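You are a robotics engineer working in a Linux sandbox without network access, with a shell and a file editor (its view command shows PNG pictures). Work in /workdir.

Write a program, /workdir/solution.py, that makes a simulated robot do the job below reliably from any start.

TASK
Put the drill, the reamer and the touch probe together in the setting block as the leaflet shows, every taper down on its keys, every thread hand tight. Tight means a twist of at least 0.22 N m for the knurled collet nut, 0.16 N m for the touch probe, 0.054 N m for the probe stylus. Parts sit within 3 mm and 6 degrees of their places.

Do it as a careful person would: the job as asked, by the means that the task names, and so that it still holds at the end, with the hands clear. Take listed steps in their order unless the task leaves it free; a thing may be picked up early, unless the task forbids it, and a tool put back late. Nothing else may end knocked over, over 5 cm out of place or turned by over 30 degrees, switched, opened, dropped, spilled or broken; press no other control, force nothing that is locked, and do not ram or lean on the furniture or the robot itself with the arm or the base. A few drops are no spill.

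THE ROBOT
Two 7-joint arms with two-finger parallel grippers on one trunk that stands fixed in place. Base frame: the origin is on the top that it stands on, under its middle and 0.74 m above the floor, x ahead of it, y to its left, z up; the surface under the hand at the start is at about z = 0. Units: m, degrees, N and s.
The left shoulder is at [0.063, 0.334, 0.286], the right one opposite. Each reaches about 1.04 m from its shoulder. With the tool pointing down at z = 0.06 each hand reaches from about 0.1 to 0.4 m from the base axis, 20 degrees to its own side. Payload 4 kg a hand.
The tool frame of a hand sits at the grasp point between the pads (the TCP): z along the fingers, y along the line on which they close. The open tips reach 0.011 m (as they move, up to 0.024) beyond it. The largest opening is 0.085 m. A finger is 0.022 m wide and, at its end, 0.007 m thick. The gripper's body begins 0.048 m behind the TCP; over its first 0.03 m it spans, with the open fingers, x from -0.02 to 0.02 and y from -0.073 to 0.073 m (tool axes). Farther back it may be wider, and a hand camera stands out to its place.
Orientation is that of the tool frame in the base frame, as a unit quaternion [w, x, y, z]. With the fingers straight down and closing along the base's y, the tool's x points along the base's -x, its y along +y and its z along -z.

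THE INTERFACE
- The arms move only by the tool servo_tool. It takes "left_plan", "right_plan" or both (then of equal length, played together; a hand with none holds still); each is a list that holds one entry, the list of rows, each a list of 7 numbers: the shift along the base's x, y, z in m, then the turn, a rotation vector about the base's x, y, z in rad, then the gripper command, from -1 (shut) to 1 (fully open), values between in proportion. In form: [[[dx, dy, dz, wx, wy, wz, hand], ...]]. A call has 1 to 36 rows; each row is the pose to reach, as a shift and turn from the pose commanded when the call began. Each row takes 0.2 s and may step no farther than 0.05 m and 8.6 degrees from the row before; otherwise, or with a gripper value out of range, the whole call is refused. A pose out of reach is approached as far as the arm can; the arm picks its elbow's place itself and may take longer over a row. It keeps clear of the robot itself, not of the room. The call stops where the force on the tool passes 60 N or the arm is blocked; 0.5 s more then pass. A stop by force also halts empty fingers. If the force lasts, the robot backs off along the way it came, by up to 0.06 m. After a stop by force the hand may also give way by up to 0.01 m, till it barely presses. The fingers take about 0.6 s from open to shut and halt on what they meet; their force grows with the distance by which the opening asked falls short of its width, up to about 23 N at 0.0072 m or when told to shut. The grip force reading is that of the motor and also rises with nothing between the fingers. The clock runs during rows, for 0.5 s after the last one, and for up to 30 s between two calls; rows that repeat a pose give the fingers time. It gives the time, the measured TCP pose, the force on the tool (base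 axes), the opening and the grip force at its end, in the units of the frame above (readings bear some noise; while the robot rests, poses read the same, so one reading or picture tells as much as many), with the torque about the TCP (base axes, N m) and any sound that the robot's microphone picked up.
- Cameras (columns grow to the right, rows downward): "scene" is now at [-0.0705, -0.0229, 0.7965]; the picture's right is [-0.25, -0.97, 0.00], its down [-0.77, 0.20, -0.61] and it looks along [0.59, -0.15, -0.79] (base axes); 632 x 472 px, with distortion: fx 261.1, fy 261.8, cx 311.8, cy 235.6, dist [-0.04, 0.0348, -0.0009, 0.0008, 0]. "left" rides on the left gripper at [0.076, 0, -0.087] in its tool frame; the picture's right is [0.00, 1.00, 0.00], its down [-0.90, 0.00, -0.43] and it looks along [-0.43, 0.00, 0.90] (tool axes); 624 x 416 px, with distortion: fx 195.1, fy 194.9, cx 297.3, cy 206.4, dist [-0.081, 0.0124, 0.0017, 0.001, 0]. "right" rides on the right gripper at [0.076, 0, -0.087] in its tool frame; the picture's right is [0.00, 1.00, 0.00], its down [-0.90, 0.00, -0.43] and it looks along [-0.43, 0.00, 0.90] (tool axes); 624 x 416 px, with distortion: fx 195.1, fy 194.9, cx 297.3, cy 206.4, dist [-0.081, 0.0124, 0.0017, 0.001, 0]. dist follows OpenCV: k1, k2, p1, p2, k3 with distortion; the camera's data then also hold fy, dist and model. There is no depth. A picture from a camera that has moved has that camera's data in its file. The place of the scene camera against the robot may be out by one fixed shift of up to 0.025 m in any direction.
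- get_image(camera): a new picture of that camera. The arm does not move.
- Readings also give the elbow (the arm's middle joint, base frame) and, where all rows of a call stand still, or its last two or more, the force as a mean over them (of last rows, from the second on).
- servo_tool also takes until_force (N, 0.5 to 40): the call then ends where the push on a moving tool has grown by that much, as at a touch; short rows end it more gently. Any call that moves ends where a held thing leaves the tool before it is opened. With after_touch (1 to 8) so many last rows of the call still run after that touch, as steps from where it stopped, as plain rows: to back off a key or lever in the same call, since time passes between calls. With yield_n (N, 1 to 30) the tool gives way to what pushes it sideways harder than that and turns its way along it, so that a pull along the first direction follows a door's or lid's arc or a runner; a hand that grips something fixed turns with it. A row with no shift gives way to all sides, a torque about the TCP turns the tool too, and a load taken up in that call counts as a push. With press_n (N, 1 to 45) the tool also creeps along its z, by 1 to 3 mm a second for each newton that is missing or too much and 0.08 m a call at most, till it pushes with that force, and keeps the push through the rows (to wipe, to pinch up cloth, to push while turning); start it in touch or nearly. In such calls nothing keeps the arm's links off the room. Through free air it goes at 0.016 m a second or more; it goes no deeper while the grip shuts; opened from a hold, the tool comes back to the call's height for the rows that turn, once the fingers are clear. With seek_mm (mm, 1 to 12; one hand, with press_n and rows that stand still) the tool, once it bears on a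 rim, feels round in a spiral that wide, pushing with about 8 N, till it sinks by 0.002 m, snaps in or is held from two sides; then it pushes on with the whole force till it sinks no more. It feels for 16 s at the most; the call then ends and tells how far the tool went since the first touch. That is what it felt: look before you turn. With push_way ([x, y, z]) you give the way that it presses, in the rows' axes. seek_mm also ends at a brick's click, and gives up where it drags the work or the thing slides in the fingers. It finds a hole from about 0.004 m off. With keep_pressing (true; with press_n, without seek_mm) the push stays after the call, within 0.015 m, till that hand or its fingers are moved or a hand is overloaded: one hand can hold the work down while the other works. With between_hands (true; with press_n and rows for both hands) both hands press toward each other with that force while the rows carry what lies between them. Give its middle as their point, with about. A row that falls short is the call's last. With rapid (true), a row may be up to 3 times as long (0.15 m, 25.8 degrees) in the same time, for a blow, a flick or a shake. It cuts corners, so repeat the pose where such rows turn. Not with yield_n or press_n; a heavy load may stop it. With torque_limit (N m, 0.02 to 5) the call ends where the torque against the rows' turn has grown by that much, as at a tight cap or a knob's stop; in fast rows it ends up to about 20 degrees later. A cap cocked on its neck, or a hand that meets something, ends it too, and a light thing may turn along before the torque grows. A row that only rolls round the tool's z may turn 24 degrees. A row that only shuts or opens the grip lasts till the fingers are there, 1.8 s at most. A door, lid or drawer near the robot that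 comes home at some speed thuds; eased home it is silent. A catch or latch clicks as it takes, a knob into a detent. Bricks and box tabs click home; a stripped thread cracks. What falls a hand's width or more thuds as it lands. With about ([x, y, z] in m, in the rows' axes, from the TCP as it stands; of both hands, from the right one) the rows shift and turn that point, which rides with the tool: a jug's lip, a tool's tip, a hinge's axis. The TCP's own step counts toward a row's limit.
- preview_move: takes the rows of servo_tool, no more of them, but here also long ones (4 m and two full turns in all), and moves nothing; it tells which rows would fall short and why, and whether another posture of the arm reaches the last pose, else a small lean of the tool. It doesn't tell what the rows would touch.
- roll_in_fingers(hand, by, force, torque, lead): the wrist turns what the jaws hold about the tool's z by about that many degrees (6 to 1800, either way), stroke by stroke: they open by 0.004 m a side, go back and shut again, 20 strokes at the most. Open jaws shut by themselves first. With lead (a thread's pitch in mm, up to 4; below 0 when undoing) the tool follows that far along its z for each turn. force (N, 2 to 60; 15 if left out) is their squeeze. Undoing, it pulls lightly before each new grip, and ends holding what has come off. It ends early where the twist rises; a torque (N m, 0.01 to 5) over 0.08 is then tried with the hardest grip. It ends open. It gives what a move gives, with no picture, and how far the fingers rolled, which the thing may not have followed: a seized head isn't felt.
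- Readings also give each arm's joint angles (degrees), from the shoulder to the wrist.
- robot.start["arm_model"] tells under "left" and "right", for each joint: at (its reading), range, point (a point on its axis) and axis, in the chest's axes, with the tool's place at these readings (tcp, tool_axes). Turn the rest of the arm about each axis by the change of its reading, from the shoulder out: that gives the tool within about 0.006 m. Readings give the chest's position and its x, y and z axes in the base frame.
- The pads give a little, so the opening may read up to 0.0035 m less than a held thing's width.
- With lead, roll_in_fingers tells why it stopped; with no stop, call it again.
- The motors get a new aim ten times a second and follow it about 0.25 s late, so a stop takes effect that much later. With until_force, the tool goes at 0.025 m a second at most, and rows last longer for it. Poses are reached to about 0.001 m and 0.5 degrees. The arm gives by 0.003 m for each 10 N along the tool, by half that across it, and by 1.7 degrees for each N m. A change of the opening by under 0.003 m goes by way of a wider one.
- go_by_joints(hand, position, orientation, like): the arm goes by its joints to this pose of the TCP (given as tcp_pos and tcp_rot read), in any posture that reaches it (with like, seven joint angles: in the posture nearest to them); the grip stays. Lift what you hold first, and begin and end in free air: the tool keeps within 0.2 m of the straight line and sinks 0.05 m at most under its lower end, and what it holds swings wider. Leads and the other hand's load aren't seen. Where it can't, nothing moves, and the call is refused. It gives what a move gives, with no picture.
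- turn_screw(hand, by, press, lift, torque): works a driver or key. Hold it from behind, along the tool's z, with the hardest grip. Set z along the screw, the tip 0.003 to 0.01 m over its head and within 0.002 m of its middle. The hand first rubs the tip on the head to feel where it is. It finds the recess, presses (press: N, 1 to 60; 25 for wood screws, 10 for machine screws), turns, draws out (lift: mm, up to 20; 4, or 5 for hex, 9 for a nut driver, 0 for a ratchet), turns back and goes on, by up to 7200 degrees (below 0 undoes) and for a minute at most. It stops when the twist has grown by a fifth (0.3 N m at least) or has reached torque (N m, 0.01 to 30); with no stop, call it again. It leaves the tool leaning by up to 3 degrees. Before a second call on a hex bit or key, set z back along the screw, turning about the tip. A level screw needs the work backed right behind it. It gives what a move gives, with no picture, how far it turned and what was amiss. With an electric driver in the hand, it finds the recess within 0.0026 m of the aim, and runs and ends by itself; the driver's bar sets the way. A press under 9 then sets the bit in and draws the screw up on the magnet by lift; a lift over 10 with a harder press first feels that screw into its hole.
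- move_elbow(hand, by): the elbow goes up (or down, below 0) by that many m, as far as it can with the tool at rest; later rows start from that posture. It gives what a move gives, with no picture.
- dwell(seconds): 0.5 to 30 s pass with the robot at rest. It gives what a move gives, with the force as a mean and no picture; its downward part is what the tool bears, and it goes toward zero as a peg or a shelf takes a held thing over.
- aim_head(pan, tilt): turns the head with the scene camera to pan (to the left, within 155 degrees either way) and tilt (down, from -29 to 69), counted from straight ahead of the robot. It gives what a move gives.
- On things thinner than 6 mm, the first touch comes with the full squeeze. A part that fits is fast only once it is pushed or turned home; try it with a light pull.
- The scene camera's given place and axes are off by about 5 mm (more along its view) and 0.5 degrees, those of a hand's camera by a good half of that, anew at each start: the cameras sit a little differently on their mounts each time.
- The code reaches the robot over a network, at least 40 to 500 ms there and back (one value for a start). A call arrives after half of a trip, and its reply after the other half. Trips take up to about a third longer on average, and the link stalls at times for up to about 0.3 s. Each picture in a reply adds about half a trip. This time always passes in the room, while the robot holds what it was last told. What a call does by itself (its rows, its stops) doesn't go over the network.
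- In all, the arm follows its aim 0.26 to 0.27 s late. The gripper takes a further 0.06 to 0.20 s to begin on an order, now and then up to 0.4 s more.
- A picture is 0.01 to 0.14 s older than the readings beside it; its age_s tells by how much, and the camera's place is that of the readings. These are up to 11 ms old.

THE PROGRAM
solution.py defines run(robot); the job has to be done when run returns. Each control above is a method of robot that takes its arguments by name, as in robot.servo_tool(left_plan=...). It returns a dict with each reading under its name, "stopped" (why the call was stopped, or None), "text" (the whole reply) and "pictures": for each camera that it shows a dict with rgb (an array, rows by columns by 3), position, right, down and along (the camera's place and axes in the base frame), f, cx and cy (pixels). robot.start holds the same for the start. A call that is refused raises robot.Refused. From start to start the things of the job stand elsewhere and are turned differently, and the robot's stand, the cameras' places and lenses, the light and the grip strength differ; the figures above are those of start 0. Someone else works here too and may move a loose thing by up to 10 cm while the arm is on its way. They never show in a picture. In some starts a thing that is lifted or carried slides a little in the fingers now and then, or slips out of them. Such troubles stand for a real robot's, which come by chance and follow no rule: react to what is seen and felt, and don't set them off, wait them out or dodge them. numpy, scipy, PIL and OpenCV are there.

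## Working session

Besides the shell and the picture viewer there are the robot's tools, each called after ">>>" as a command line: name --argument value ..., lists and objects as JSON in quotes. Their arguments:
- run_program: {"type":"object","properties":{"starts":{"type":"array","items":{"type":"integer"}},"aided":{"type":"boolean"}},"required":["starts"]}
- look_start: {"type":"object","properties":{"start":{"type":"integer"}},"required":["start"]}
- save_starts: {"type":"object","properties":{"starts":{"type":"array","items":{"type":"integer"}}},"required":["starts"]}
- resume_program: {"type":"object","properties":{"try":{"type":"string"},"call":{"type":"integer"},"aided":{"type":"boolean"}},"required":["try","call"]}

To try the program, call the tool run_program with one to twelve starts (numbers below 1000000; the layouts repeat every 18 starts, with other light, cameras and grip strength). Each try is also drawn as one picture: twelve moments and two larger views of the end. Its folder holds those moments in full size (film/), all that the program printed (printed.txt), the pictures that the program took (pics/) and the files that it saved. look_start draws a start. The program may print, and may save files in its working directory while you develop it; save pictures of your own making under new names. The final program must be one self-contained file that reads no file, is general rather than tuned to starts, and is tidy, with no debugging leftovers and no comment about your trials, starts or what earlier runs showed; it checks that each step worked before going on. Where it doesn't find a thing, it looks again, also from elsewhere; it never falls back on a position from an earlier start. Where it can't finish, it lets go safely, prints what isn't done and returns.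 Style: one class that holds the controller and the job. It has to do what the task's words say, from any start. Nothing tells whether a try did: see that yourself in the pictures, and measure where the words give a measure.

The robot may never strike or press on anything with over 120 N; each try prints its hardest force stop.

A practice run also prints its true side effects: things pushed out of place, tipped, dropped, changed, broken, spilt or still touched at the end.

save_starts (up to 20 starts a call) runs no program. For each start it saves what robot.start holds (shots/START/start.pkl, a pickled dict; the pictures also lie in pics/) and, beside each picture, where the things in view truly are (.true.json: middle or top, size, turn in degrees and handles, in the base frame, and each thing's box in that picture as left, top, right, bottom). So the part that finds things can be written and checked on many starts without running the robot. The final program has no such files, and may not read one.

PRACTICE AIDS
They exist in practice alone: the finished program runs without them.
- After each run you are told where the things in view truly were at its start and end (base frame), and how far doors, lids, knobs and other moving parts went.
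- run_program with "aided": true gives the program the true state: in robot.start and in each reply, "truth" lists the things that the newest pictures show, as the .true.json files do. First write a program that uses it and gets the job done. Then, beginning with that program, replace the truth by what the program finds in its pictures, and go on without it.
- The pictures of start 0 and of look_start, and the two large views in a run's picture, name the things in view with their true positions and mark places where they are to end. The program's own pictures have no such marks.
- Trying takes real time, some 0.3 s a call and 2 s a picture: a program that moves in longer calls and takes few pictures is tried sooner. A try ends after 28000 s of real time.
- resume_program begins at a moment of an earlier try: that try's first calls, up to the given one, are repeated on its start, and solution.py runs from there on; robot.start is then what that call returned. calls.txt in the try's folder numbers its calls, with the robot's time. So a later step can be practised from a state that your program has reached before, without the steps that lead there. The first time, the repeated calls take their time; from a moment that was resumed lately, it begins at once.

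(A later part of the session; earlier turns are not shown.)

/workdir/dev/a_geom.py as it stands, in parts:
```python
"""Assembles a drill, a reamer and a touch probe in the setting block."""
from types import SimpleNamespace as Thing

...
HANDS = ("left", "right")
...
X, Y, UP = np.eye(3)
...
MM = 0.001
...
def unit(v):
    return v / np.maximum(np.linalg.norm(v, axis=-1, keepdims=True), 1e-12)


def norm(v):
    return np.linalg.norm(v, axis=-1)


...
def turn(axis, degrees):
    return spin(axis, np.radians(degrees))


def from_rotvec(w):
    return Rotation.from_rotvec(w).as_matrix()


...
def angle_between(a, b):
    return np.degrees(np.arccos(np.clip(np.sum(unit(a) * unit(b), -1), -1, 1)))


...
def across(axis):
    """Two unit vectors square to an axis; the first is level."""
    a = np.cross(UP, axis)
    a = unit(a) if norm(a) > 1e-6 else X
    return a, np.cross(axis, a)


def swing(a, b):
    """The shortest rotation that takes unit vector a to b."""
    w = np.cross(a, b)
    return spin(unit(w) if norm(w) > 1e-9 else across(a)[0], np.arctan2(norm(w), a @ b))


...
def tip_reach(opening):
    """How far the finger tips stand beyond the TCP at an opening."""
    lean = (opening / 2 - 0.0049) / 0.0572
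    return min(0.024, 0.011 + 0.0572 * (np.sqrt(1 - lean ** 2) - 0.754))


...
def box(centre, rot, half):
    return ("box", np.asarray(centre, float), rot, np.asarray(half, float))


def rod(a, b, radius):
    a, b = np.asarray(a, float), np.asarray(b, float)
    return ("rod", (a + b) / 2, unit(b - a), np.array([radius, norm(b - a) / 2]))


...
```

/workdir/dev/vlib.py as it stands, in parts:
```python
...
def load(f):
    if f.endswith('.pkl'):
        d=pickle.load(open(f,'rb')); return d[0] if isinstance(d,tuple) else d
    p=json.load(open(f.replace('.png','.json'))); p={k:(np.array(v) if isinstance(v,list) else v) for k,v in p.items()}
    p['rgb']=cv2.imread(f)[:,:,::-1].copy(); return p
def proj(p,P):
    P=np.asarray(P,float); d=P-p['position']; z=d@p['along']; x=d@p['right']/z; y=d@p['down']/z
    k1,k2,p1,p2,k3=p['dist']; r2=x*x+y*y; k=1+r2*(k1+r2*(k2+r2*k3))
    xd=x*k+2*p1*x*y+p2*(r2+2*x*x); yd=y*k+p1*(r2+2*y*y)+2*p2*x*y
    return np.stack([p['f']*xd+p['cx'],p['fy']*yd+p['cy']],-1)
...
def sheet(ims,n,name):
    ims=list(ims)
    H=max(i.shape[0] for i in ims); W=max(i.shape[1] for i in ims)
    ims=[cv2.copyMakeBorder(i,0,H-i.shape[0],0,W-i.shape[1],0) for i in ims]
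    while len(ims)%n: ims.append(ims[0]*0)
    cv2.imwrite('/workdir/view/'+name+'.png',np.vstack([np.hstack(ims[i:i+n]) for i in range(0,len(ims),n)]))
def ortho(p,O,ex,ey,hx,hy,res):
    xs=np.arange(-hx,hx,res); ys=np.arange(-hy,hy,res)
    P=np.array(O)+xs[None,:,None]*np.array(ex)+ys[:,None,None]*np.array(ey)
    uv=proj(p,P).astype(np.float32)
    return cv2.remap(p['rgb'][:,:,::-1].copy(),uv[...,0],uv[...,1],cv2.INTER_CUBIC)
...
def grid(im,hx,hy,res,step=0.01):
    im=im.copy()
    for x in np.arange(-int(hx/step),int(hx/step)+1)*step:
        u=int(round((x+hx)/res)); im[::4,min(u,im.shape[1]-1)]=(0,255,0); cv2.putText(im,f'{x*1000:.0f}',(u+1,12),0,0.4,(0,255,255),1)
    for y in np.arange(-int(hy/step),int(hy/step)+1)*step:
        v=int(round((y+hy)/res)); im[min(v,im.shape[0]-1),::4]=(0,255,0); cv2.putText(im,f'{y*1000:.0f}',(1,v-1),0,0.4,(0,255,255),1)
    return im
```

>>> run_program --starts '[8]' --aided true

```text
start 8: the program ran to its end; ended at 97 s after 41 calls; force stops 0; side effects: none; picture: runs/014_start8/film.png
truly, at the start (base frame, m): collet chuck middle [0.368, -0.029, 0.023], turned 119.0 degrees; collet middle [0.483, -0.146, 0.017], turned -106.0 degrees; collet chuck middle [0.306, 0.095, 0.023], turned 138.0 degrees; collet middle [0.132, -0.209, 0.017], turned 85.0 degrees; twist drill middle [0.46, -0.356, 0.049], turned -43.0 degrees; reamer middle [0.419, -0.401, 0.042], turned -43.0 degrees; probe shank middle [0.123, 0.211, 0.019], turned 14.0 degrees; knurled collet nut middle [0.225, -0.282, 0.014], turned -156.0 degrees; knurled collet nut middle [0.065, -0.098, 0.014], turned -43.0 degrees; touch probe middle [0.242, -0.152, 0.021], turned -135.0 degrees; probe stylus middle [0.378, -0.445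, 0.043], turned -43.0 degrees; tool board middle [0.419, -0.401, 0.011], turned -43.0 degrees; leaflet middle [0.685, -0.302, 0.133], turned -43.0 degrees
truly, at the end (base frame, m): collet chuck middle [0.368, -0.029, 0.023], turned 119.0 degrees; collet middle [0.483, -0.146, 0.017], turned -106.0 degrees; collet chuck middle [0.306, 0.095, 0.023], turned 138.0 degrees; collet middle [0.132, -0.209, 0.017], turned 85.0 degrees; twist drill middle [0.46, -0.356, 0.049], turned -43.0 degrees; reamer middle [0.419, -0.401, 0.042], turned -43.0 degrees; probe shank middle [0.123, 0.211, 0.019], turned 14.0 degrees; knurled collet nut middle [0.225, -0.282, 0.014], turned -156.0 degrees; knurled collet nut middle [0.065, -0.098, 0.014], turned -43.0 degrees; touch probe middle [0.242, -0.152, 0.021], turned -135.0 degrees; probe stylus middle [0.378, -0.445, 0.043], turned -43.0 degrees; taper carrier middle [0.164, 0.099, 0.037], turned -40.0 degrees
   #1 t2.9 l 10r [-175.1,-116.8,185.0] 29d  -> [366.4,-60.3,509.7] F[-0.2,1.0,0.5] Mz-0.01 o85.3 
   #2 t10.3 l 32r [-330.4,256.6,657.6] 129d  -> [35.5,195.4,1170.4] F[1.3,0.1,-0.3] Mz-0.05 o85.3 
   #3 t12.2 l go_by_joints  -> [36.7,196.0,1166.8] F[0.3,-1.0,-0.7] Mz-0.05 o85.3 
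   #4 t14.9 l go_by_joints  -> [229.2,425.9,1230.1] F[-0.2,0.5,0.7] Mz-0.01 o85.3 
   #5 t23.3 r go_by_joints  -> [377.7,-444.1,150.7] F[0.9,0.7,0.5] Mz0.0 o85.3 
   #6 t24.9 r 4r [0.0,0.0,-40.5] 0d  -> [376.8,-443.2,110.5] F[-0.2,0.8,0.0] Mz0.01 o85.3 
   #9 t29.1 r 7r [0.2,0.1,159.9] 0d  -> [376.0,-446.3,268.9] F[-0.4,-0.5,-0.5] Mz-0.02 o85.3 
   #10 t33.3 r go_by_joints  -> [178.1,-383.6,276.4] F[-0.7,-0.1,0.1] Mz-0.06 o85.3 
   #11 t37.3 r 16r [230.3,-56.9,-159.0] 101d  -> [408.3,-439.8,115.2] F[0.2,0.3,0.7] Mz0.0 o85.3 
   #14 t40.6 r 4r [43.6,53.6,6.3] 0d  -> [451.1,-387.2,123.2] F[-0.6,-0.4,-0.4] Mz0.02 o85.3 
   #17 t44.6 r 7r [-103.6,61.4,132.4] 15d  -> [350.1,-324.6,256.0] F[0.2,-0.1,-0.7] Mz-0.01 o85.3 
   #18 t47.2 r 9r [-125.3,43.2,-175.3] 18d  -> [220.8,-279.6,81.8] F[0.0,0.7,0.4] Mz-0.01 o85.3 
no view pro
   #21 t51.7 r 8r [-56.1,52.8,40.7] 38d  -> [167.3,-228.3,120.3] F[-0.7,0.7,0.3] Mz-0.02 o85.3 
   #22 t54.0 r 8r [-56.7,19.3,-41.7] 38d  -> [110.3,-210.3,79.2] F[0.8,-0.7,0.1] Mz0.0 o85.3 
   #25 t60.1 r 17r [256.6,-16.9,38.1] 106d  -> [366.3,-226.6,122.2] F[0.4,-0.6,0.0] Mz-0.01 o85.3 
no view cup
   #28 t63.7 r 5r [-0.1,-0.3,89.9] 0d  -> [365.9,-225.4,208.7] F[-0.7,-0.6,0.1] Mz-0.01 o85.3 
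   #29 t67.1 r 13r [47.1,-333.3,-35.1] 51d  -> [415.4,-561.3,172.4] F[-0.7,-0.4,0.1] Mz-0.01 o85.3 
   #30 t69.7 r go_by_joints  -> [222.4,-923.8,355.8] F[0.2,-0.2,0.3] Mz0.0 o85.3 
   #31 t74.2 r 18r [-346.5,-43.6,402.1] 61d  -> [-125.1,-963.4,759.2] F[0.4,0.3,-0.2] Mz0.01 o85.3 
   #32 t76.5 r go_by_joints  -> [-212.3,-603.5,1169.2] F[-0.3,0.8,0.6] Mz0.0 o85.3 
no view col2
   #33 t79.7 l go_by_joints  -> [119.5,216.9,1276.1] F[0.0,-0.9,0.3] Mz0.03 o85.3 
   #34 t83.2 l go_by_joints  -> [542.7,19.5,877.4] F[0.1,-0.5,-0.1] Mz0.03 o85.3 
   #35 t86.8 l go_by_joints  -> [355.7,-188.0,415.8] F[-0.5,0.3,-0.7] Mz-0.01 o85.3 
   #36 t89.3 l go_by_joints  -> [342.1,-64.4,240.1] F[0.9,0.0,0.5] Mz-0.03 o85.3 
no view sha
   #39 t95.0 l 15r [11.5,187.4,-174.9] 76d  -> [353.1,123.3,65.4] F[0.4,-0.5,-0.2] Mz-0.03 o85.3
```

```bash
cd /workdir/dev; cat > /tmp/v.py <<'EOF'
import sys; sys.path.insert(0,'/workdir/dev')
from vlib import *
R='/workdir/runs/014_start8/'
def side(f,P,hh,hr=0.035,step=0.01):
    p=load(f); P=np.array(P,float); d=p['position']-P; d[2]=0; d/=np.linalg.norm(d); ex=np.cross([0,0,1],d)
    el=np.degrees(np.arcsin((p['position']-P-[0,0,hh])[2]/np.linalg.norm(p['position']-P-[0,0,hh])))
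    im=ortho(p,P+[0,0,hh],ex,[0,0,-1],hr,hr,hr/210); im=grid(im,hr,hr,hr/210,step)
    cv2.putText(im,f'{f[-9:]} el{el:.0f} z0={hh} D={np.linalg.norm(p["position"]-P-[0,0,hh]):.3f}',(40,410),0,0.5,(0,255,255),1); return im[:420,:420]
ims=[side(R+'nut.pkl',(0.225,-0.282,0),0.02),side(R+'col.pkl',(0.132,-0.209,0),0.02),side(R+'sty.pkl',(0.378,-0.445,0),0.05),
side(R+'rea.pkl',(0.419,-0.401,0),0.05,0.05),side(R+'dri.pkl',(0.46,-0.356,0),0.05,0.05),side(R+'soc.pkl',(0.378,-0.188,0),0.05,0.055),
side(R+'nut.pkl',(0.242,-0.152,0),0.02),side(R+'soc.pkl',(0.242,-0.152,0),0.02),side(R+'col.pkl',(0.242,-0.152,0),0.02)]
sheet(ims,3,'a')
EOF
python3 /tmp/v.py
```

```text
(no output)
```

View /workdir/view/a.png

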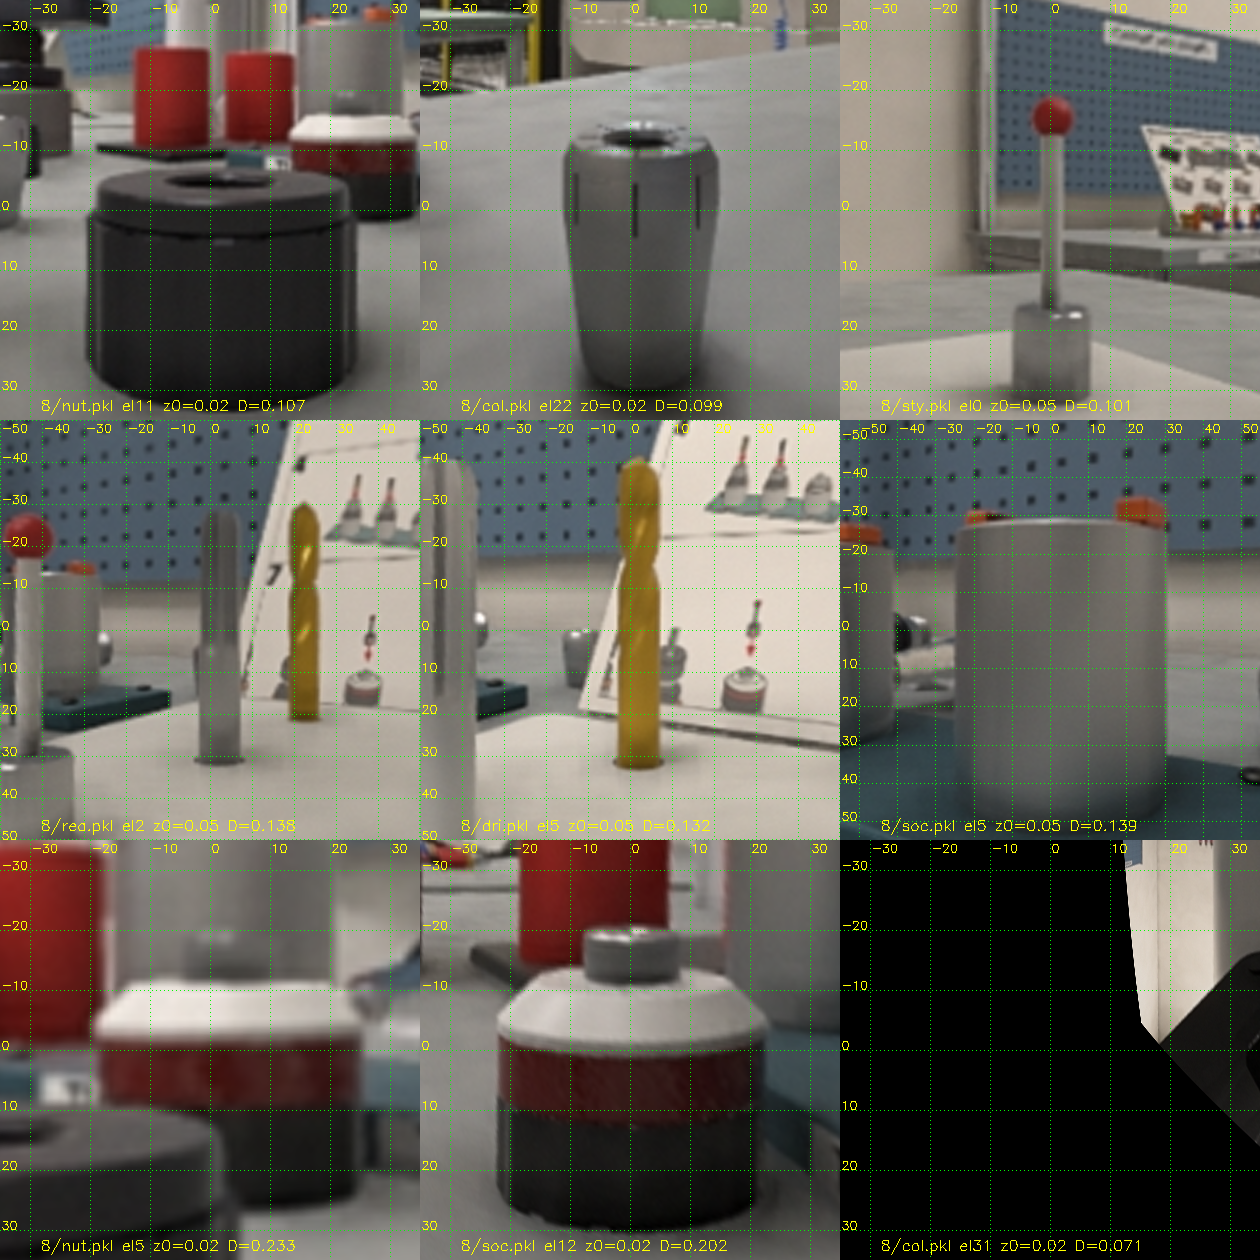

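```bash
cd /workdir/dev; cat > /tmp/v.py <<'EOF'
import sys; sys.path.insert(0,'/workdir/dev')
from vlib import *
R='/workdir/runs/014_start8/'
a=np.radians(-43); ex=np.array([np.cos(a),np.sin(a),0]); ey=np.array([-np.sin(a),np.cos(a),0])
O=np.array([0.685,-0.302,0.133])-0.21*ex
ims=[]
for f in ('lea.pkl','chu.pkl'):
    p=load(R+f); ims.append(cv2.resize(p['rgb'][:,:,::-1],(600,400)))
p=load(R+'lea.pkl'); ims.append(grid(ortho(p,O,-ey,[0,0,-1],0.225,0.15,0.00075),0.225,0.15,0.00075,0.05))
p=load('/workdir/shots/4/pics/000_right.png'); ims.append(cv2.resize(p['rgb'][:,:,::-1],(600,400)))
sheet(ims,2,'a')
EOF
python3 /tmp/v.py
```

```text
(no output)
```

View /workdir/view/a.png

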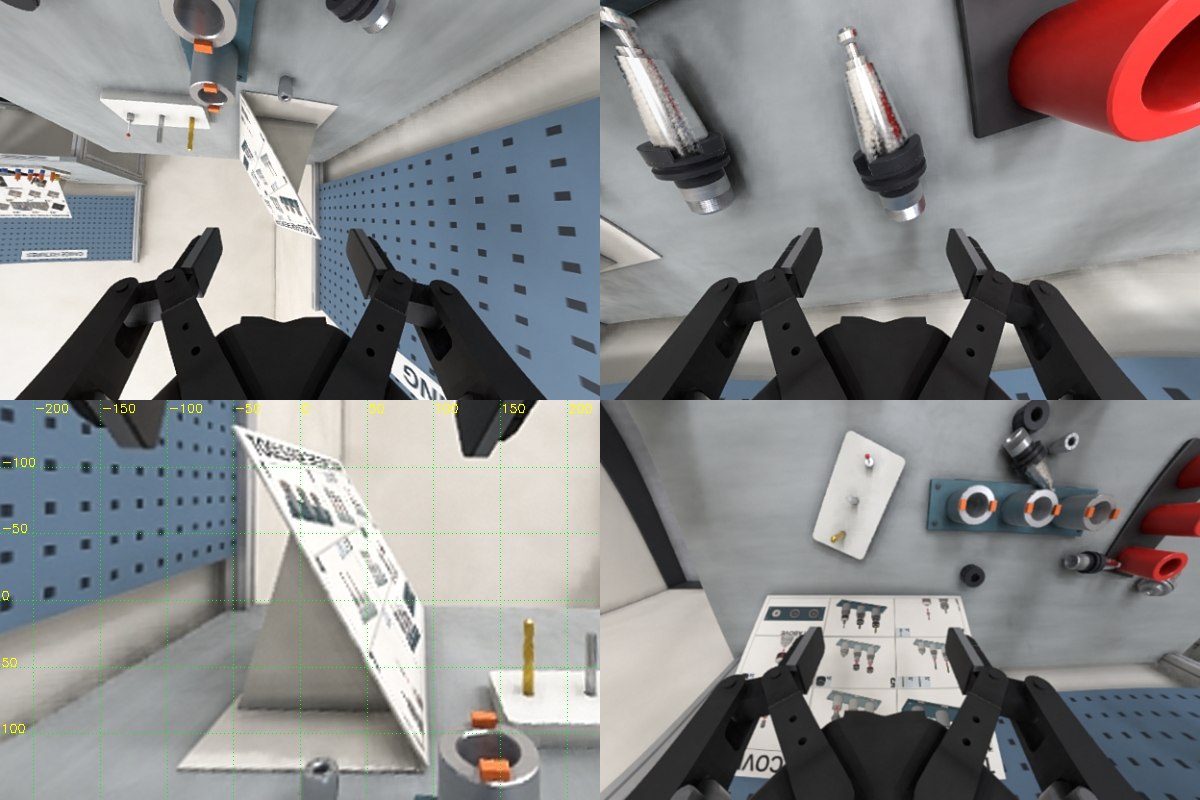

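```bash
cd /workdir/dev; cat > b_parts.py <<'EOF'


# ---------------------------------------------------------------- the things of the job

BLACK, WHITE, RED, ORANGE, GOLD, TEAL, STEEL = range(7)

# Round things: (height, radius, colour up to the next point) in mm, along the axis as they stand in the end.
TAPER = [(-64, 0, STEEL), (-64, 3.5, STEEL), (-62, 5.3, STEEL), (-58, 5.3, STEEL), (-56, 3.5, STEEL), (-51, 3.5, STEEL),
         (-51, 6.5, STEEL), (-47, 6.5, STEEL), (-47, 8.8, STEEL)]
FLANGE = [(0, 15.8), (0, 23), (10.5, 23), (12.5, 19.5), (14.5, 19.5), (16.5, 23), (21, 23)]
PROFILES = {
    "chuck": TAPER + [(h, r, BLACK) for h, r in FLANGE]
             + [(21, 16, BLACK), (31, 16, STEEL), (54, 15.8, STEEL), (54, 12.5, STEEL), (29, 9.5, STEEL), (29, 0, STEEL)],
    "shank": TAPER + [(h, r, STEEL) for h, r in FLANGE]
             + [(21, 17, STEEL), (30, 17, STEEL), (30, 6, STEEL), (43, 6, STEEL), (43, 0, STEEL)],
    "collet": [(0, 5.3, STEEL), (0, 9.6, STEEL), (26, 12.5, STEEL), (31, 12.5, STEEL), (34, 11.6, STEEL), (34, 5.6, BLACK)],
    "nut": [(0, 16.5, BLACK), (0, 21.5, BLACK), (22, 21.5, BLACK), (22, 20.5, BLACK), (27, 20.5, BLACK), (27, 9, BLACK),
            (23, 9, BLACK), (23, 16.5, BLACK)],
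    "probe": [(14, 0, BLACK), (14, 6, BLACK), (0, 6, BLACK), (0, 22, BLACK), (14, 22, RED), (26, 22, WHITE), (28, 22, WHITE),
              (34, 15.5, WHITE), (34, 7.8, STEEL), (42, 7.8, STEEL), (42, 2.4, BLACK), (35, 2.4, BLACK), (35, 0, BLACK)],
    "drill": [(0, 0, GOLD), (0, 5, GOLD), (86, 5, GOLD), (89, 0, GOLD)],
    "reamer": [(0, 0, STEEL), (0, 5, STEEL), (44, 5, STEEL), (46, 4.6, STEEL), (76, 4.6, STEEL), (76, 0, STEEL)],
    "stylus": [(0, 0, STEEL), (0, 2, STEEL), (6, 2, STEEL), (6, 6.3, STEEL), (20, 6.3, STEEL), (20, 1.7, STEEL),
               (48.5, 1.7, RED), (50, 3.1, RED), (52.7, 3.1, RED), (54.5, 1, RED), (54.5, 0, RED)],
    "socket": [(12, 0, STEEL), (12, 26.5, STEEL), (77, 26.5, STEEL), (77, 16.2, STEEL), (30, 9.5, STEEL), (30, 0, STEEL)],
    "cup": [(8, 0, RED), (8, 27, RED), (74, 27, RED), (74, 16, RED), (28, 10, RED), (28, 0, RED)],
}

# The same as cylinders (from, to, radius), for keeping clear of them.
HULLS = {
    "chuck": [(-64, -47, 6.5), (-47, -23, 12.3), (-23, 0, 16), (0, 21, 23), (21, 54, 16)],
    "shank": [(-64, -47, 6.5), (-47, -23, 12.3), (-23, 0, 16), (0, 21, 23), (21, 30, 17), (30, 43, 6)],
    "collet": [(0, 34, 12.5)],
    "nut": [(0, 27, 21.5)],
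    "probe": [(0, 31, 22), (31, 42, 8)],
    "drill": [(0, 89, 5)],
    "reamer": [(0, 76, 5)],
    "stylus": [(0, 6, 2), (6, 20, 6.5), (20, 54.5, 3)],
}
HULLS = {kind: np.array(rods) * MM for kind, rods in HULLS.items()}

WALL = 0.39
SOCKETS = np.array([-0.1, 0, 0.1])
CUPS = np.array([-0.075, 0, 0.075])
LEAFLET = turn(X, -28.9)


def part_solids(part):
    return [rod(part.pos + a * part.axis, part.pos + b * part.axis, r) for a, b, r in HULLS[part.kind]]


def part_spheres(kind, pos, axis):
    rows = []
    for a, b, r in HULLS[kind]:
        inset = min(0.7 * r, (b - a) / 2)
        for h in np.linspace(a + inset, b - inset, int((b - a - 2 * inset) / max(r, 0.008)) + 2):
            rows.append((*(pos + h * axis), r))
    return np.array(rows)


def fixture_solids(name, pos, rot):
    """The block, carrier, board or leaflet at a place: its flat foot first, then what stands on it."""
    def slab(centre, half, frame=np.eye(3)):
        return box(pos + rot @ centre, rot @ frame, half)

    def post(x, y, top, radius):
        return rod(pos + rot @ (x, y, 0), pos + rot @ (x, y, top), radius)

    if name == "block":
        return [slab((0, 0, 0.007), (0.15, 0.04, 0.007))] + [post(x, 0, 0.084, 0.0265) for x in SOCKETS]
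    if name == "carrier":
        return [slab((0, 0, 0.004), (0.05, 0.115, 0.004))] + [post(0, y, 0.074, 0.0275) for y in CUPS]
    if name == "board":
        return [slab((0, 0, 0.011), (0.05, 0.09, 0.011))]
    return [slab((0, 0, 0.002), (0.212, 0.098, 0.002)), slab((0, -0.023, 0.1325), (0.215, 0.007, 0.155), LEAFLET),
            slab((0, 0.04, 0.1), (0.015, 0.055, 0.1))]
EOF
cat > d_vision.py <<'EOF'


# ---------------------------------------------------------------- pictures

BLURS = (0.0, 1.3, 2.8)


def ramp(value, low, high):
    return np.clip((value - low) / (high - low), 0, 1)


def make_view(picture):
    """An undistorted picture with its maps of edge directions, at three blurs."""
    height, width = picture["rgb"].shape[:2]
    lens = np.array([[picture["f"], 0, picture["cx"]], [0, picture.get("fy", picture["f"]), picture["cy"]], [0, 0, 1]])
    source = cv2.initUndistortRectifyMap(lens, np.array(picture.get("dist", np.zeros(5)), float), None, lens,
                                         (width, height), cv2.CV_32FC1)
    rgb = cv2.remap(np.float32(picture["rgb"]), *source, cv2.INTER_CUBIC, borderMode=cv2.BORDER_REPLICATE).clip(0, 255)
    soft = cv2.GaussianBlur(rgb, (0, 0), 0.6)
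    gx, gy = cv2.Scharr(soft, cv2.CV_32F, 1, 0), cv2.Scharr(soft, cv2.CV_32F, 0, 1)
    xx, yy, xy = (gx * gx).sum(-1), (gy * gy).sum(-1), (gx * gy).sum(-1)
    floor = 12 * np.percentile(xx + yy, 40) + 3 * (0.4 * np.median(rgb[:height // 2])) ** 2
    scale = cv2.dilate(xx + yy, np.ones((5, 5))) + np.float32(floor)
    edges = np.dstack([(xx - yy) / scale, 2 * xy / scale])
    view = Thing(rgb=rgb, lens=lens, size=(width, height), hidden=np.zeros((height, width), np.uint8),
                 told=(np.array(picture["position"], float),
                       Rotation.from_matrix([picture["right"], picture["down"], picture["along"]]).as_matrix()),
                 edges=[cv2.GaussianBlur(edges, (0, 0), s) * np.float32(np.hypot(1, s)) if s else edges for s in BLURS],
                 busy=cv2.GaussianBlur((xx + yy) / scale, (0, 0), 2))
    mount(view, np.zeros(6))
    return view


def mount(view, error):
    """Sets the camera's place from the told one and the shift and turn of its mount."""
    eye, axes = view.told
    view.eye, view.axes = eye + error[:3] @ axes, from_rotvec(error[3:]) @ axes
    view.matrix = view.lens @ view.axes


def project(view, points):
    """Pixels and depths of points."""
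    p = (points - view.eye) @ view.matrix.T
    return p[..., :2] / np.maximum(p[..., 2:], 1e-3), p[..., 2]


def sample(image, u, v):
    u, v = np.atleast_2d(np.float32(u), np.float32(v))
    return cv2.remap(image, u, v, cv2.INTER_LINEAR)


def cover(view, solids, grow=2):
    """A mask of the pixels that solids take up."""
    mask = np.zeros(view.size[::-1], np.uint8)
    ring = np.linspace(0, 2 * np.pi, 16, endpoint=False)[:, None]
    for kind, centre, frame, half in solids:
        steps = np.linspace(-1, 1, 2 if norm(half) < 0.03 else 9)
        if kind == "box":
            points = centre + (np.stack(np.meshgrid(steps, steps, steps), -1).reshape(-1, 3) * half) @ frame.T
        else:
            a, b = across(frame)
            points = centre + half[0] * (np.cos(ring) * a + np.sin(ring) * b) + steps[:, None, None] * half[1] * frame
        pixels, depth = project(view, points.reshape(-1, 3))
        if np.sum(depth > 0.012) > 2:
            cv2.fillConvexPoly(mask, cv2.convexHull(np.int32(pixels[depth > 0.012].round().clip(-9999, 9999))), 1)
    return cv2.dilate(mask, np.ones((2 * grow + 1, 2 * grow + 1))) if grow else mask


def gripper_solids(pos, rot, opening):
    """The fingers and the palm, as far as the hand's own camera sees them."""
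    tip, half = tip_reach(opening), opening / 2
    solids = [box(pos + rot @ (0, 0, -0.085), rot, (0.03, 0.045, 0.036))]
    for side in (-1, 1):
        knuckle = np.array([0, side * (half + 0.012), tip - 0.047])
        solids.append(box(pos + rot @ (0, side * (half + 0.006), tip - 0.02), rot, (0.0125, 0.0075, 0.0215)))
        for root, thick in (((0, side * 0.012, -0.085), 0.02), ((0, side * 0.05, -0.1), 0.017)):
            a, b = knuckle + (0, side * (0.02 - thick) * 4, 0), np.array(root)
            solids.append(box(pos + rot @ (a + b) / 2, rot @ swing(UP, unit(a - b)), (thick, 0.008, norm(a - b) / 2 + 0.008)))
    return solids


def paint(view, middle, solids):
    """Maps of the colours of the job, judged against the bare table round a spot."""
    grid = np.stack(np.meshgrid(np.linspace(-0.3, 0.3, 61), np.linspace(-0.3, 0.3, 61), [0]), -1).reshape(-1, 3) + middle
    pixels, depth = project(view, grid)
    bare = (sample(np.float32((1 - view.hidden) * (1 - cover(view, solids))), *pixels.T)[0] > 0.99) & (depth > 0.03)
    tones = sample(view.rgb, *pixels.T)[0][bare] if bare.sum() > 30 else view.rgb[view.hidden == 0]
    grey = np.ptp(tones, axis=-1) < 0.25 * tones.max(-1)
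    view.table = np.median(tones[grey] if grey.any() else tones, 0)
    red, green, blue = np.log((cv2.GaussianBlur(view.rgb, (0, 0), 0.5) + 8) / (view.table + 8)).transpose(2, 0, 1)
    level, warm, yellow = (red + green + blue) / 3, red - green, green - blue
    plain = ramp(np.hypot(warm, yellow), 0.35, 0.2)
    black = ramp(level, -0.4, -0.7) * ramp(np.hypot(warm, yellow), 0.45, 0.25)
    view.colours = np.float32(np.vstack([
        black, ramp(level, 0.0, 0.12) * plain, ramp(warm, 0.25, 0.5) * ramp(yellow, 0.35, 0.2),
        ramp(warm, 0.15, 0.4) * ramp(yellow, 0.15, 0.35), ramp(yellow, 0.25, 0.55) * ramp(warm, 0.5, 0.35),
        ramp(warm, -0.1, -0.25), (1 - black) * plain]))


def unmask(views, solids, grow=1):
    """Opens the views for matching wherever neither the robot nor these solids are seen."""
    for view in views:
        view.open = np.float32((1 - view.hidden) * (1 - cover(view, solids, grow)))
        view.open[:2], view.open[-2:], view.open[:, :2], view.open[:, -2:] = 0, 0, 0, 0
        view.maps = [np.dstack([edges * view.open[..., None], view.open]) for edges in view.edges]


# ---------------------------------------------------------------- patterns: edge points and colour spots of a thing

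@lru_cache(None)
def section(kind):
    """The profile of a round thing in m, and a raster of its inside."""
    profile = np.array(PROFILES[kind], float)
    raster = np.zeros((700, 140), np.uint8)
    cv2.fillPoly(raster, [np.int32(np.round((profile[:, 1::-1] + (0, 70)) * 4))], 1)
    return profile[:, 0] * MM, profile[:, 1] * MM, profile[:, 2].astype(int), cv2.erode(raster, np.ones((3, 3)))


def middle_of(kind):
    h = section(kind)[0]
    return (h.min() + h.max()) / 2


@lru_cache(None)
def round_pattern(kind, angle, distance, count):
    """What a round thing on the z axis shows to an eye in the xz plane, at an angle from the axis."""
    h, r, colour, raster = section(kind)
    eye = distance * np.array([np.sin(np.radians(angle)), 0, np.cos(np.radians(angle))]) + middle_of(kind) * UP
    dh, dr = np.roll(h, -1) - h, np.roll(r, -1) - r
    length = np.hypot(dh, dr)
    phi = np.linspace(-np.pi, np.pi, 72, endpoint=False)
    out, round_about = np.stack([np.cos(phi), np.sin(phi), 0 * phi], -1), np.stack([-np.sin(phi), np.cos(phi), 0 * phi], -1)
    edges, spots = [], []
    for i in range(len(h)):
        rim = r[i] * out + h[i] * UP
        normals = [(dh[k] * out - dr[k] * UP) / length[k] for k in (i - 1, i)]
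        facing = [np.sum(n * (eye - rim), -1) > 0 for n in normals]
        crease = 1.0 if colour[i - 1] != colour[i] else 0.5 * ramp(angle_between(*[n[0] for n in normals]), 20, 60)
        weight = np.where(facing[0] != facing[1], 1.0, crease * facing[0])
        edges.append(np.c_[rim, round_about, weight * r[i] * phi[37]])
        shares = (np.arange(int(length[i] / 0.002) + 1) + 0.5) / (int(length[i] / 0.002) + 1)
        for s in shares:
            hs, rs, piece = h[i] + s * dh[i], r[i] + s * dr[i], length[i] / len(shares)
            ring = rs * out + hs * UP
            slant = np.sum(normals[1] * unit(eye - ring), -1)
            spots.append(np.c_[ring, np.full(72, colour[i]), rs * piece * np.maximum(slant - 0.15, 0)])
            graze = (rs + dr[i] / dh[i] * (eye[2] - hs)) / max(eye[0], 1e-6) if dh[i] > 0 and rs > 0 else 2
            for side in (-1, 1) if abs(graze) < 1 else ():
                radial = np.array([graze, side * np.sqrt(1 - graze ** 2), 0])
                edges.append([[*(rs * radial + hs * UP), *((dr[i] * radial + dh[i] * UP) / length[i]), piece]])

    def thinned(rows, number):
        rows = rows[rows[:, -1] > 0]
        ray = rows[:, None, :3] + unit(eye - rows[:, None, :3]) * np.linspace(0.04, 1, 50)[:, None] ** 2 * 0.11
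        inside = sample(raster, np.hypot(ray[..., 0], ray[..., 1]) * 4000, ray[..., 2] * 4000 + 280)
        rows = rows[~inside.any(-1)]
        total = np.cumsum(rows[:, -1])
        return rows[np.searchsorted(total, (np.arange(number) + 0.5) / number * total[-1])]

    edges = np.concatenate(edges)
    edges[:, 6] *= norm(np.cross(edges[:, 3:6], unit(eye - edges[:, :3])))
    edges, spots = thinned(edges, count), thinned(np.concatenate(spots), count // 2 + 1)
    steel = spots[:, 3] == STEEL
    return Thing(points=edges[:, :3], tangents=edges[:, 3:6], spots=spots[:, :3], colours=spots[:, 3],
                 gains=np.where(steel, 1.0, 2.0), bases=np.full(len(spots), -1.0))


def flat_pattern(lines, patches):
    """A pattern from straight edges (from, to, count) and patches (centre, half sizes, counts, colour, sign)."""
    points = np.concatenate([np.linspace(a, b, n + 2)[1:-1] for a, b, n in lines])
    tangents = np.concatenate([np.tile(unit(np.subtract(b, a)), (n, 1)) for a, b, n in lines])
    rows = []
    for centre, half, counts, colour, sign in patches:
        steps = [(np.arange(n) + 0.5) / n * 2 - 1 for n in counts]
        rows += [(*(centre + np.multiply(half, s)), colour, sign) for s in product(*steps)]
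    rows = np.array(rows)
    return Thing(points=points, tangents=tangents, spots=rows[:, :3], colours=rows[:, 3], gains=2 * rows[:, 4],
                 bases=-rows[:, 4])


def rectangle(x, y, z, counts):
    corners = [(-x, -y, z), (x, -y, z), (x, y, z), (-x, y, z)]
    return [(corners[i], corners[(i + 1) % 4], counts[i % 2]) for i in range(4)]


def surround(x, y, counts, colour):
    return ([((0, s * y, 0), (x, 0, 0), (counts[0], 1, 1), colour, -1) for s in (-1, 1)]
            + [((s * x, 0, 0), (0, y, 0), (1, counts[1], 1), colour, -1) for s in (-1, 1)])


def on_leaflet(x, s):
    return np.array([x, -0.023, 0.1325]) + s * LEAFLET[:, 2]


PATTERNS = {
    "block": flat_pattern(
        rectangle(0.15, 0.04, 0.012, (14, 4)),
        [((0, 0, 0.012), (0.15, 0.048, 0), (14, 3, 1), TEAL, 1), ((0, WALL, 0.2), (0.3, 0, 0.08), (6, 1, 2), TEAL, 1)]
        + [((x + s * 0.022, 0, 0.084), (0, 0.006, 0), (1, 3, 1), ORANGE, 1) for x in SOCKETS for s in (-1, 1)]
        + surround(0.165, 0.055, (10, 3), TEAL)),
    "carrier": flat_pattern(
        rectangle(0.05, 0.115, 0.008, (6, 12)),
        [((0.021 * np.cos(a), y + 0.021 * np.sin(a), 0.074), (0, 0, 0), (1, 1, 1), RED, 1) for y in CUPS for a in np.arange(12) * 0.524]
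        + [((0, 0, 0.008), (0.08, 0.115, 0), (2, 8, 1), BLACK, 1)] + surround(0.062, 0.128, (3, 6), BLACK)),
    "board": flat_pattern(
        rectangle(0.05, 0.09, 0.022, (8, 16)),
        [((0, 0, 0.022), (0.052, 0.094, 0), (4, 8, 1), WHITE, 1)] + surround(0.068, 0.108, (6, 10), WHITE)),
    "leaflet": flat_pattern(
        [(on_leaflet(*a), on_leaflet(*b), 16) for a, b in (((-0.21, -0.151), (0.21, -0.151)), ((0.21, -0.151), (0.21, 0.151)),
                                                        ((0.21, 0.151), (-0.21, 0.151)), ((-0.21, 0.151), (-0.21, -0.151)))],
        [(on_leaflet(0, s), (0.21, 0, 0), (10, 1, 1), WHITE, 1) for s in np.linspace(-0.135, 0.135, 7)]
        + [(on_leaflet(x, s), (0, 0, 0), (1, 1, 1), WHITE, -1) for x in (-0.235, 0.235) for s in np.linspace(-0.13, 0.13, 7)]
        + [((0, -0.115, 0), (0.21, 0, 0), (12, 1, 1), WHITE, -1)]),
}


def match(view, pattern, pos, frames, level):
    """For many poses: the sums of edge agreement and of colour agreement, each with the share of it that is in view."""
    turned = np.float32(view.matrix @ frames).transpose(1, 0, 2)
    origin = np.float32((pos - view.eye) @ view.matrix.T).T[..., None]
    u, v, w = turned @ np.float32(np.concatenate([pattern.points, pattern.spots]).T) + origin
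    w = np.maximum(w, np.float32(0.005))
    u, v, n = u / w, v / w, len(pattern.points)
    found = sample(view.maps[level], u, v)
    du, dv, dw = turned @ np.float32(pattern.tangents.T)
    du, dv = du - u[:, :n] * dw, dv - v[:, :n] * dw
    edge = (found[:, :n, 0] * (dv * dv - du * du) - found[:, :n, 1] * 2 * du * dv) / (du * du + dv * dv + 1e-6)
    seen = found[:, n:, 2]
    colour = sample(view.colours, u[:, n:], v[:, n:] + pattern.colours * view.size[1]) * pattern.gains + pattern.bases
    return np.stack([edge.mean(-1), found[:, :n, 2].mean(-1), (colour * seen).mean(-1), seen.mean(-1)], -1)


def match_round(view, kind, pos, axis, level, count, about=None):
    """The same for poses of a round thing; with about, one pose's pattern serves for all."""
    sight = view.eye - pos - middle_of(kind) * axis
    side = unit(np.cross(axis, sight) + 1e-9)
    frames = np.stack([np.cross(side, axis), side, axis], -1)
    if about is None:
        keys = np.c_[np.round(angle_between(axis, sight) / 12) * 12, np.full(len(pos), 0.4)]
    else:
        sight = view.eye - about[0] - middle_of(kind) * about[1]
        keys = np.tile((np.round(angle_between(about[1], sight) / 3) * 3, 1.25 ** np.round(np.log(norm(sight)) / 0.223)), (len(pos), 1))
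    sums = np.zeros((len(pos), 4))
    for angle in np.unique(keys[:, 0]):
        rows = np.flatnonzero(keys[:, 0] == angle)
        for some in np.array_split(rows, len(rows) // 4000 + 1):
            sums[some] = match(view, round_pattern(kind, angle, keys[0, 1], count), pos[some], frames[some], level)
    return sums


def climb(score, start, spread, levels, tries=90):
    """Searches round a start for the values with the best score, in ever smaller steps."""
    random = np.random.default_rng(1)
    mean, root = np.array(start, float), np.diag(np.array(spread, float))
    for level in levels:
        steps = random.normal(size=(tries // 2, len(mean))) @ root.T
        steps = np.concatenate([steps, -steps])
        best = steps[np.argsort(-score(mean + steps, level))[:tries // 7]]
        mean = mean + best.mean(0)
        root = np.linalg.cholesky(0.5 * best.T @ best / len(best) + 0.5 * np.cov(best.T) + 0.04 * root @ root.T)
    return mean


def peaks(values, scores, apart, most):
    """The best rows of values that differ from each other by more than apart in some column."""
    order, kept = np.argsort(-scores)[:3000], []
    while len(order) and len(kept) < most:
        kept.append(values[order[0]])
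        order = order[(np.abs(values[order] - kept[-1]) > apart).any(-1)]
    return kept
EOF
sed -i 's/^from types import SimpleNamespace as Thing/from functools import lru_cache\nfrom itertools import product\nfrom types import SimpleNamespace as Thing/' a_geom.py
cat > off.py <<'EOF'
"""offline helpers: from off import *"""
import sys,time,os; sys.path.insert(0,'/workdir/dev')
from vlib import load,sheet,pickle,json,glob
for f in ('a_geom.py','b_parts.py','d_vision.py','c_motion.py','f_sight.py','g_job.py'):
    if os.path.exists('/workdir/dev/'+f): pass
_src=''.join(open('/workdir/dev/'+f).read() for f in ('a_geom.py','b_parts.py','d_vision.py','c_motion.py','f_sight.py','g_job.py') if os.path.exists('/workdir/dev/'+f))
open('/tmp/_sol.py','w').write(_src); exec(compile(_src,'/tmp/_sol.py','exec'))
np.set_printoptions(precision=4, suppress=True, linewidth=200)
def show(view,s=1):
    return cv2.resize(np.uint8(view.rgb[:,:,::-1]),None,fx=s,fy=s,interpolation=cv2.INTER_CUBIC)
def dots(im,view,P,col=(0,255,0),s=1,r=1):
    uv,d=project(view,np.asarray(P).reshape(-1,3))
    for (u,v) in (uv[d>0.01]+0.5)*s-0.5:
        if abs(u)<1e4 and abs(v)<1e4: cv2.circle(im,(int(u*16),int(v*16)),int(r*16),col,-1,cv2.LINE_AA,4)
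def outline(view,kind,pos,axis,n=160):
    sight=view.eye-pos-middle_of(kind)*axis; side=unit(np.cross(axis,sight)+1e-9); F=np.stack([np.cross(side,axis),side,axis],-1)
    p=round_pattern(kind,np.round(angle_between(axis,sight)),round(norm(sight),2),n); return pos+p.points@F.T
def zoom(view,P,half,size,draw=()):
    uv,d=project(view,np.asarray(P,float)); s=size/(2*half/d*view.lens[0,0]); M=np.array([[s,0,size/2-s*uv[0]],[0,s,size/2-s*uv[1]]])
    im=cv2.warpAffine(np.uint8(view.rgb[:,:,::-1]),M,(size,size),flags=cv2.INTER_CUBIC)
    for Q,col in draw:
        for u,v in project(view,Q)[0]@M[:,:2].T+M[:,2]:
            if abs(u)<1e4 and abs(v)<1e4: cv2.circle(im,(int(u*16),int(v*16)),12,col,-1,cv2.LINE_AA,4)
    return im
def quat(q): return Rotation.from_quat([*q[1:],q[0]]).as_matrix()
EOF
cat > /tmp/t.py <<'EOF'
import sys; sys.path.insert(0,'/workdir/dev')
from off import *
ims=[]
for f in ('014_start8/chu.pkl','012_start8/c.pkl','012_start8/nut1.pkl','012_start8/stylus1.pkl'):
    p,S=pickle.load(open('/workdir/runs/'+f,'rb')); t=time.time(); v=make_view(p); 
    h=min(HANDS,key=lambda h:norm(S[h+'_tcp_pos']-v.eye)); pos,rot=np.array(S[h+'_tcp_pos']),quat(S[h+'_tcp_rot'])
    v.hidden=cover(v,gripper_solids(pos,rot,S[h+'_opening'])); paint(v,np.array([0.3,-0.12,0]),[]); print(time.time()-t,v.table)
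    im=show(v); c,_=cv2.findContours(v.hidden,cv2.RETR_LIST,cv2.CHAIN_APPROX_NONE); cv2.drawContours(im,c,-1,(0,255,0),1); ims.append(im)
    if len(ims)<4: e=v.edges[0]; ims.append(cv2.cvtColor(np.uint8(norm(e)*255),cv2.COLOR_GRAY2BGR))
sheet(ims,2,'a')
EOF
python3 /tmp/t.py
```

```text
0.06348085403442383 [152.7046 156.0559 157.5251]
0.04841113090515137 [156.6476 159.2221 160.2327]
0.03913760185241699 [172.503  174.9179 175.6425]
0.036040306091308594 [129.2743 127.4148 122.989 ]
```

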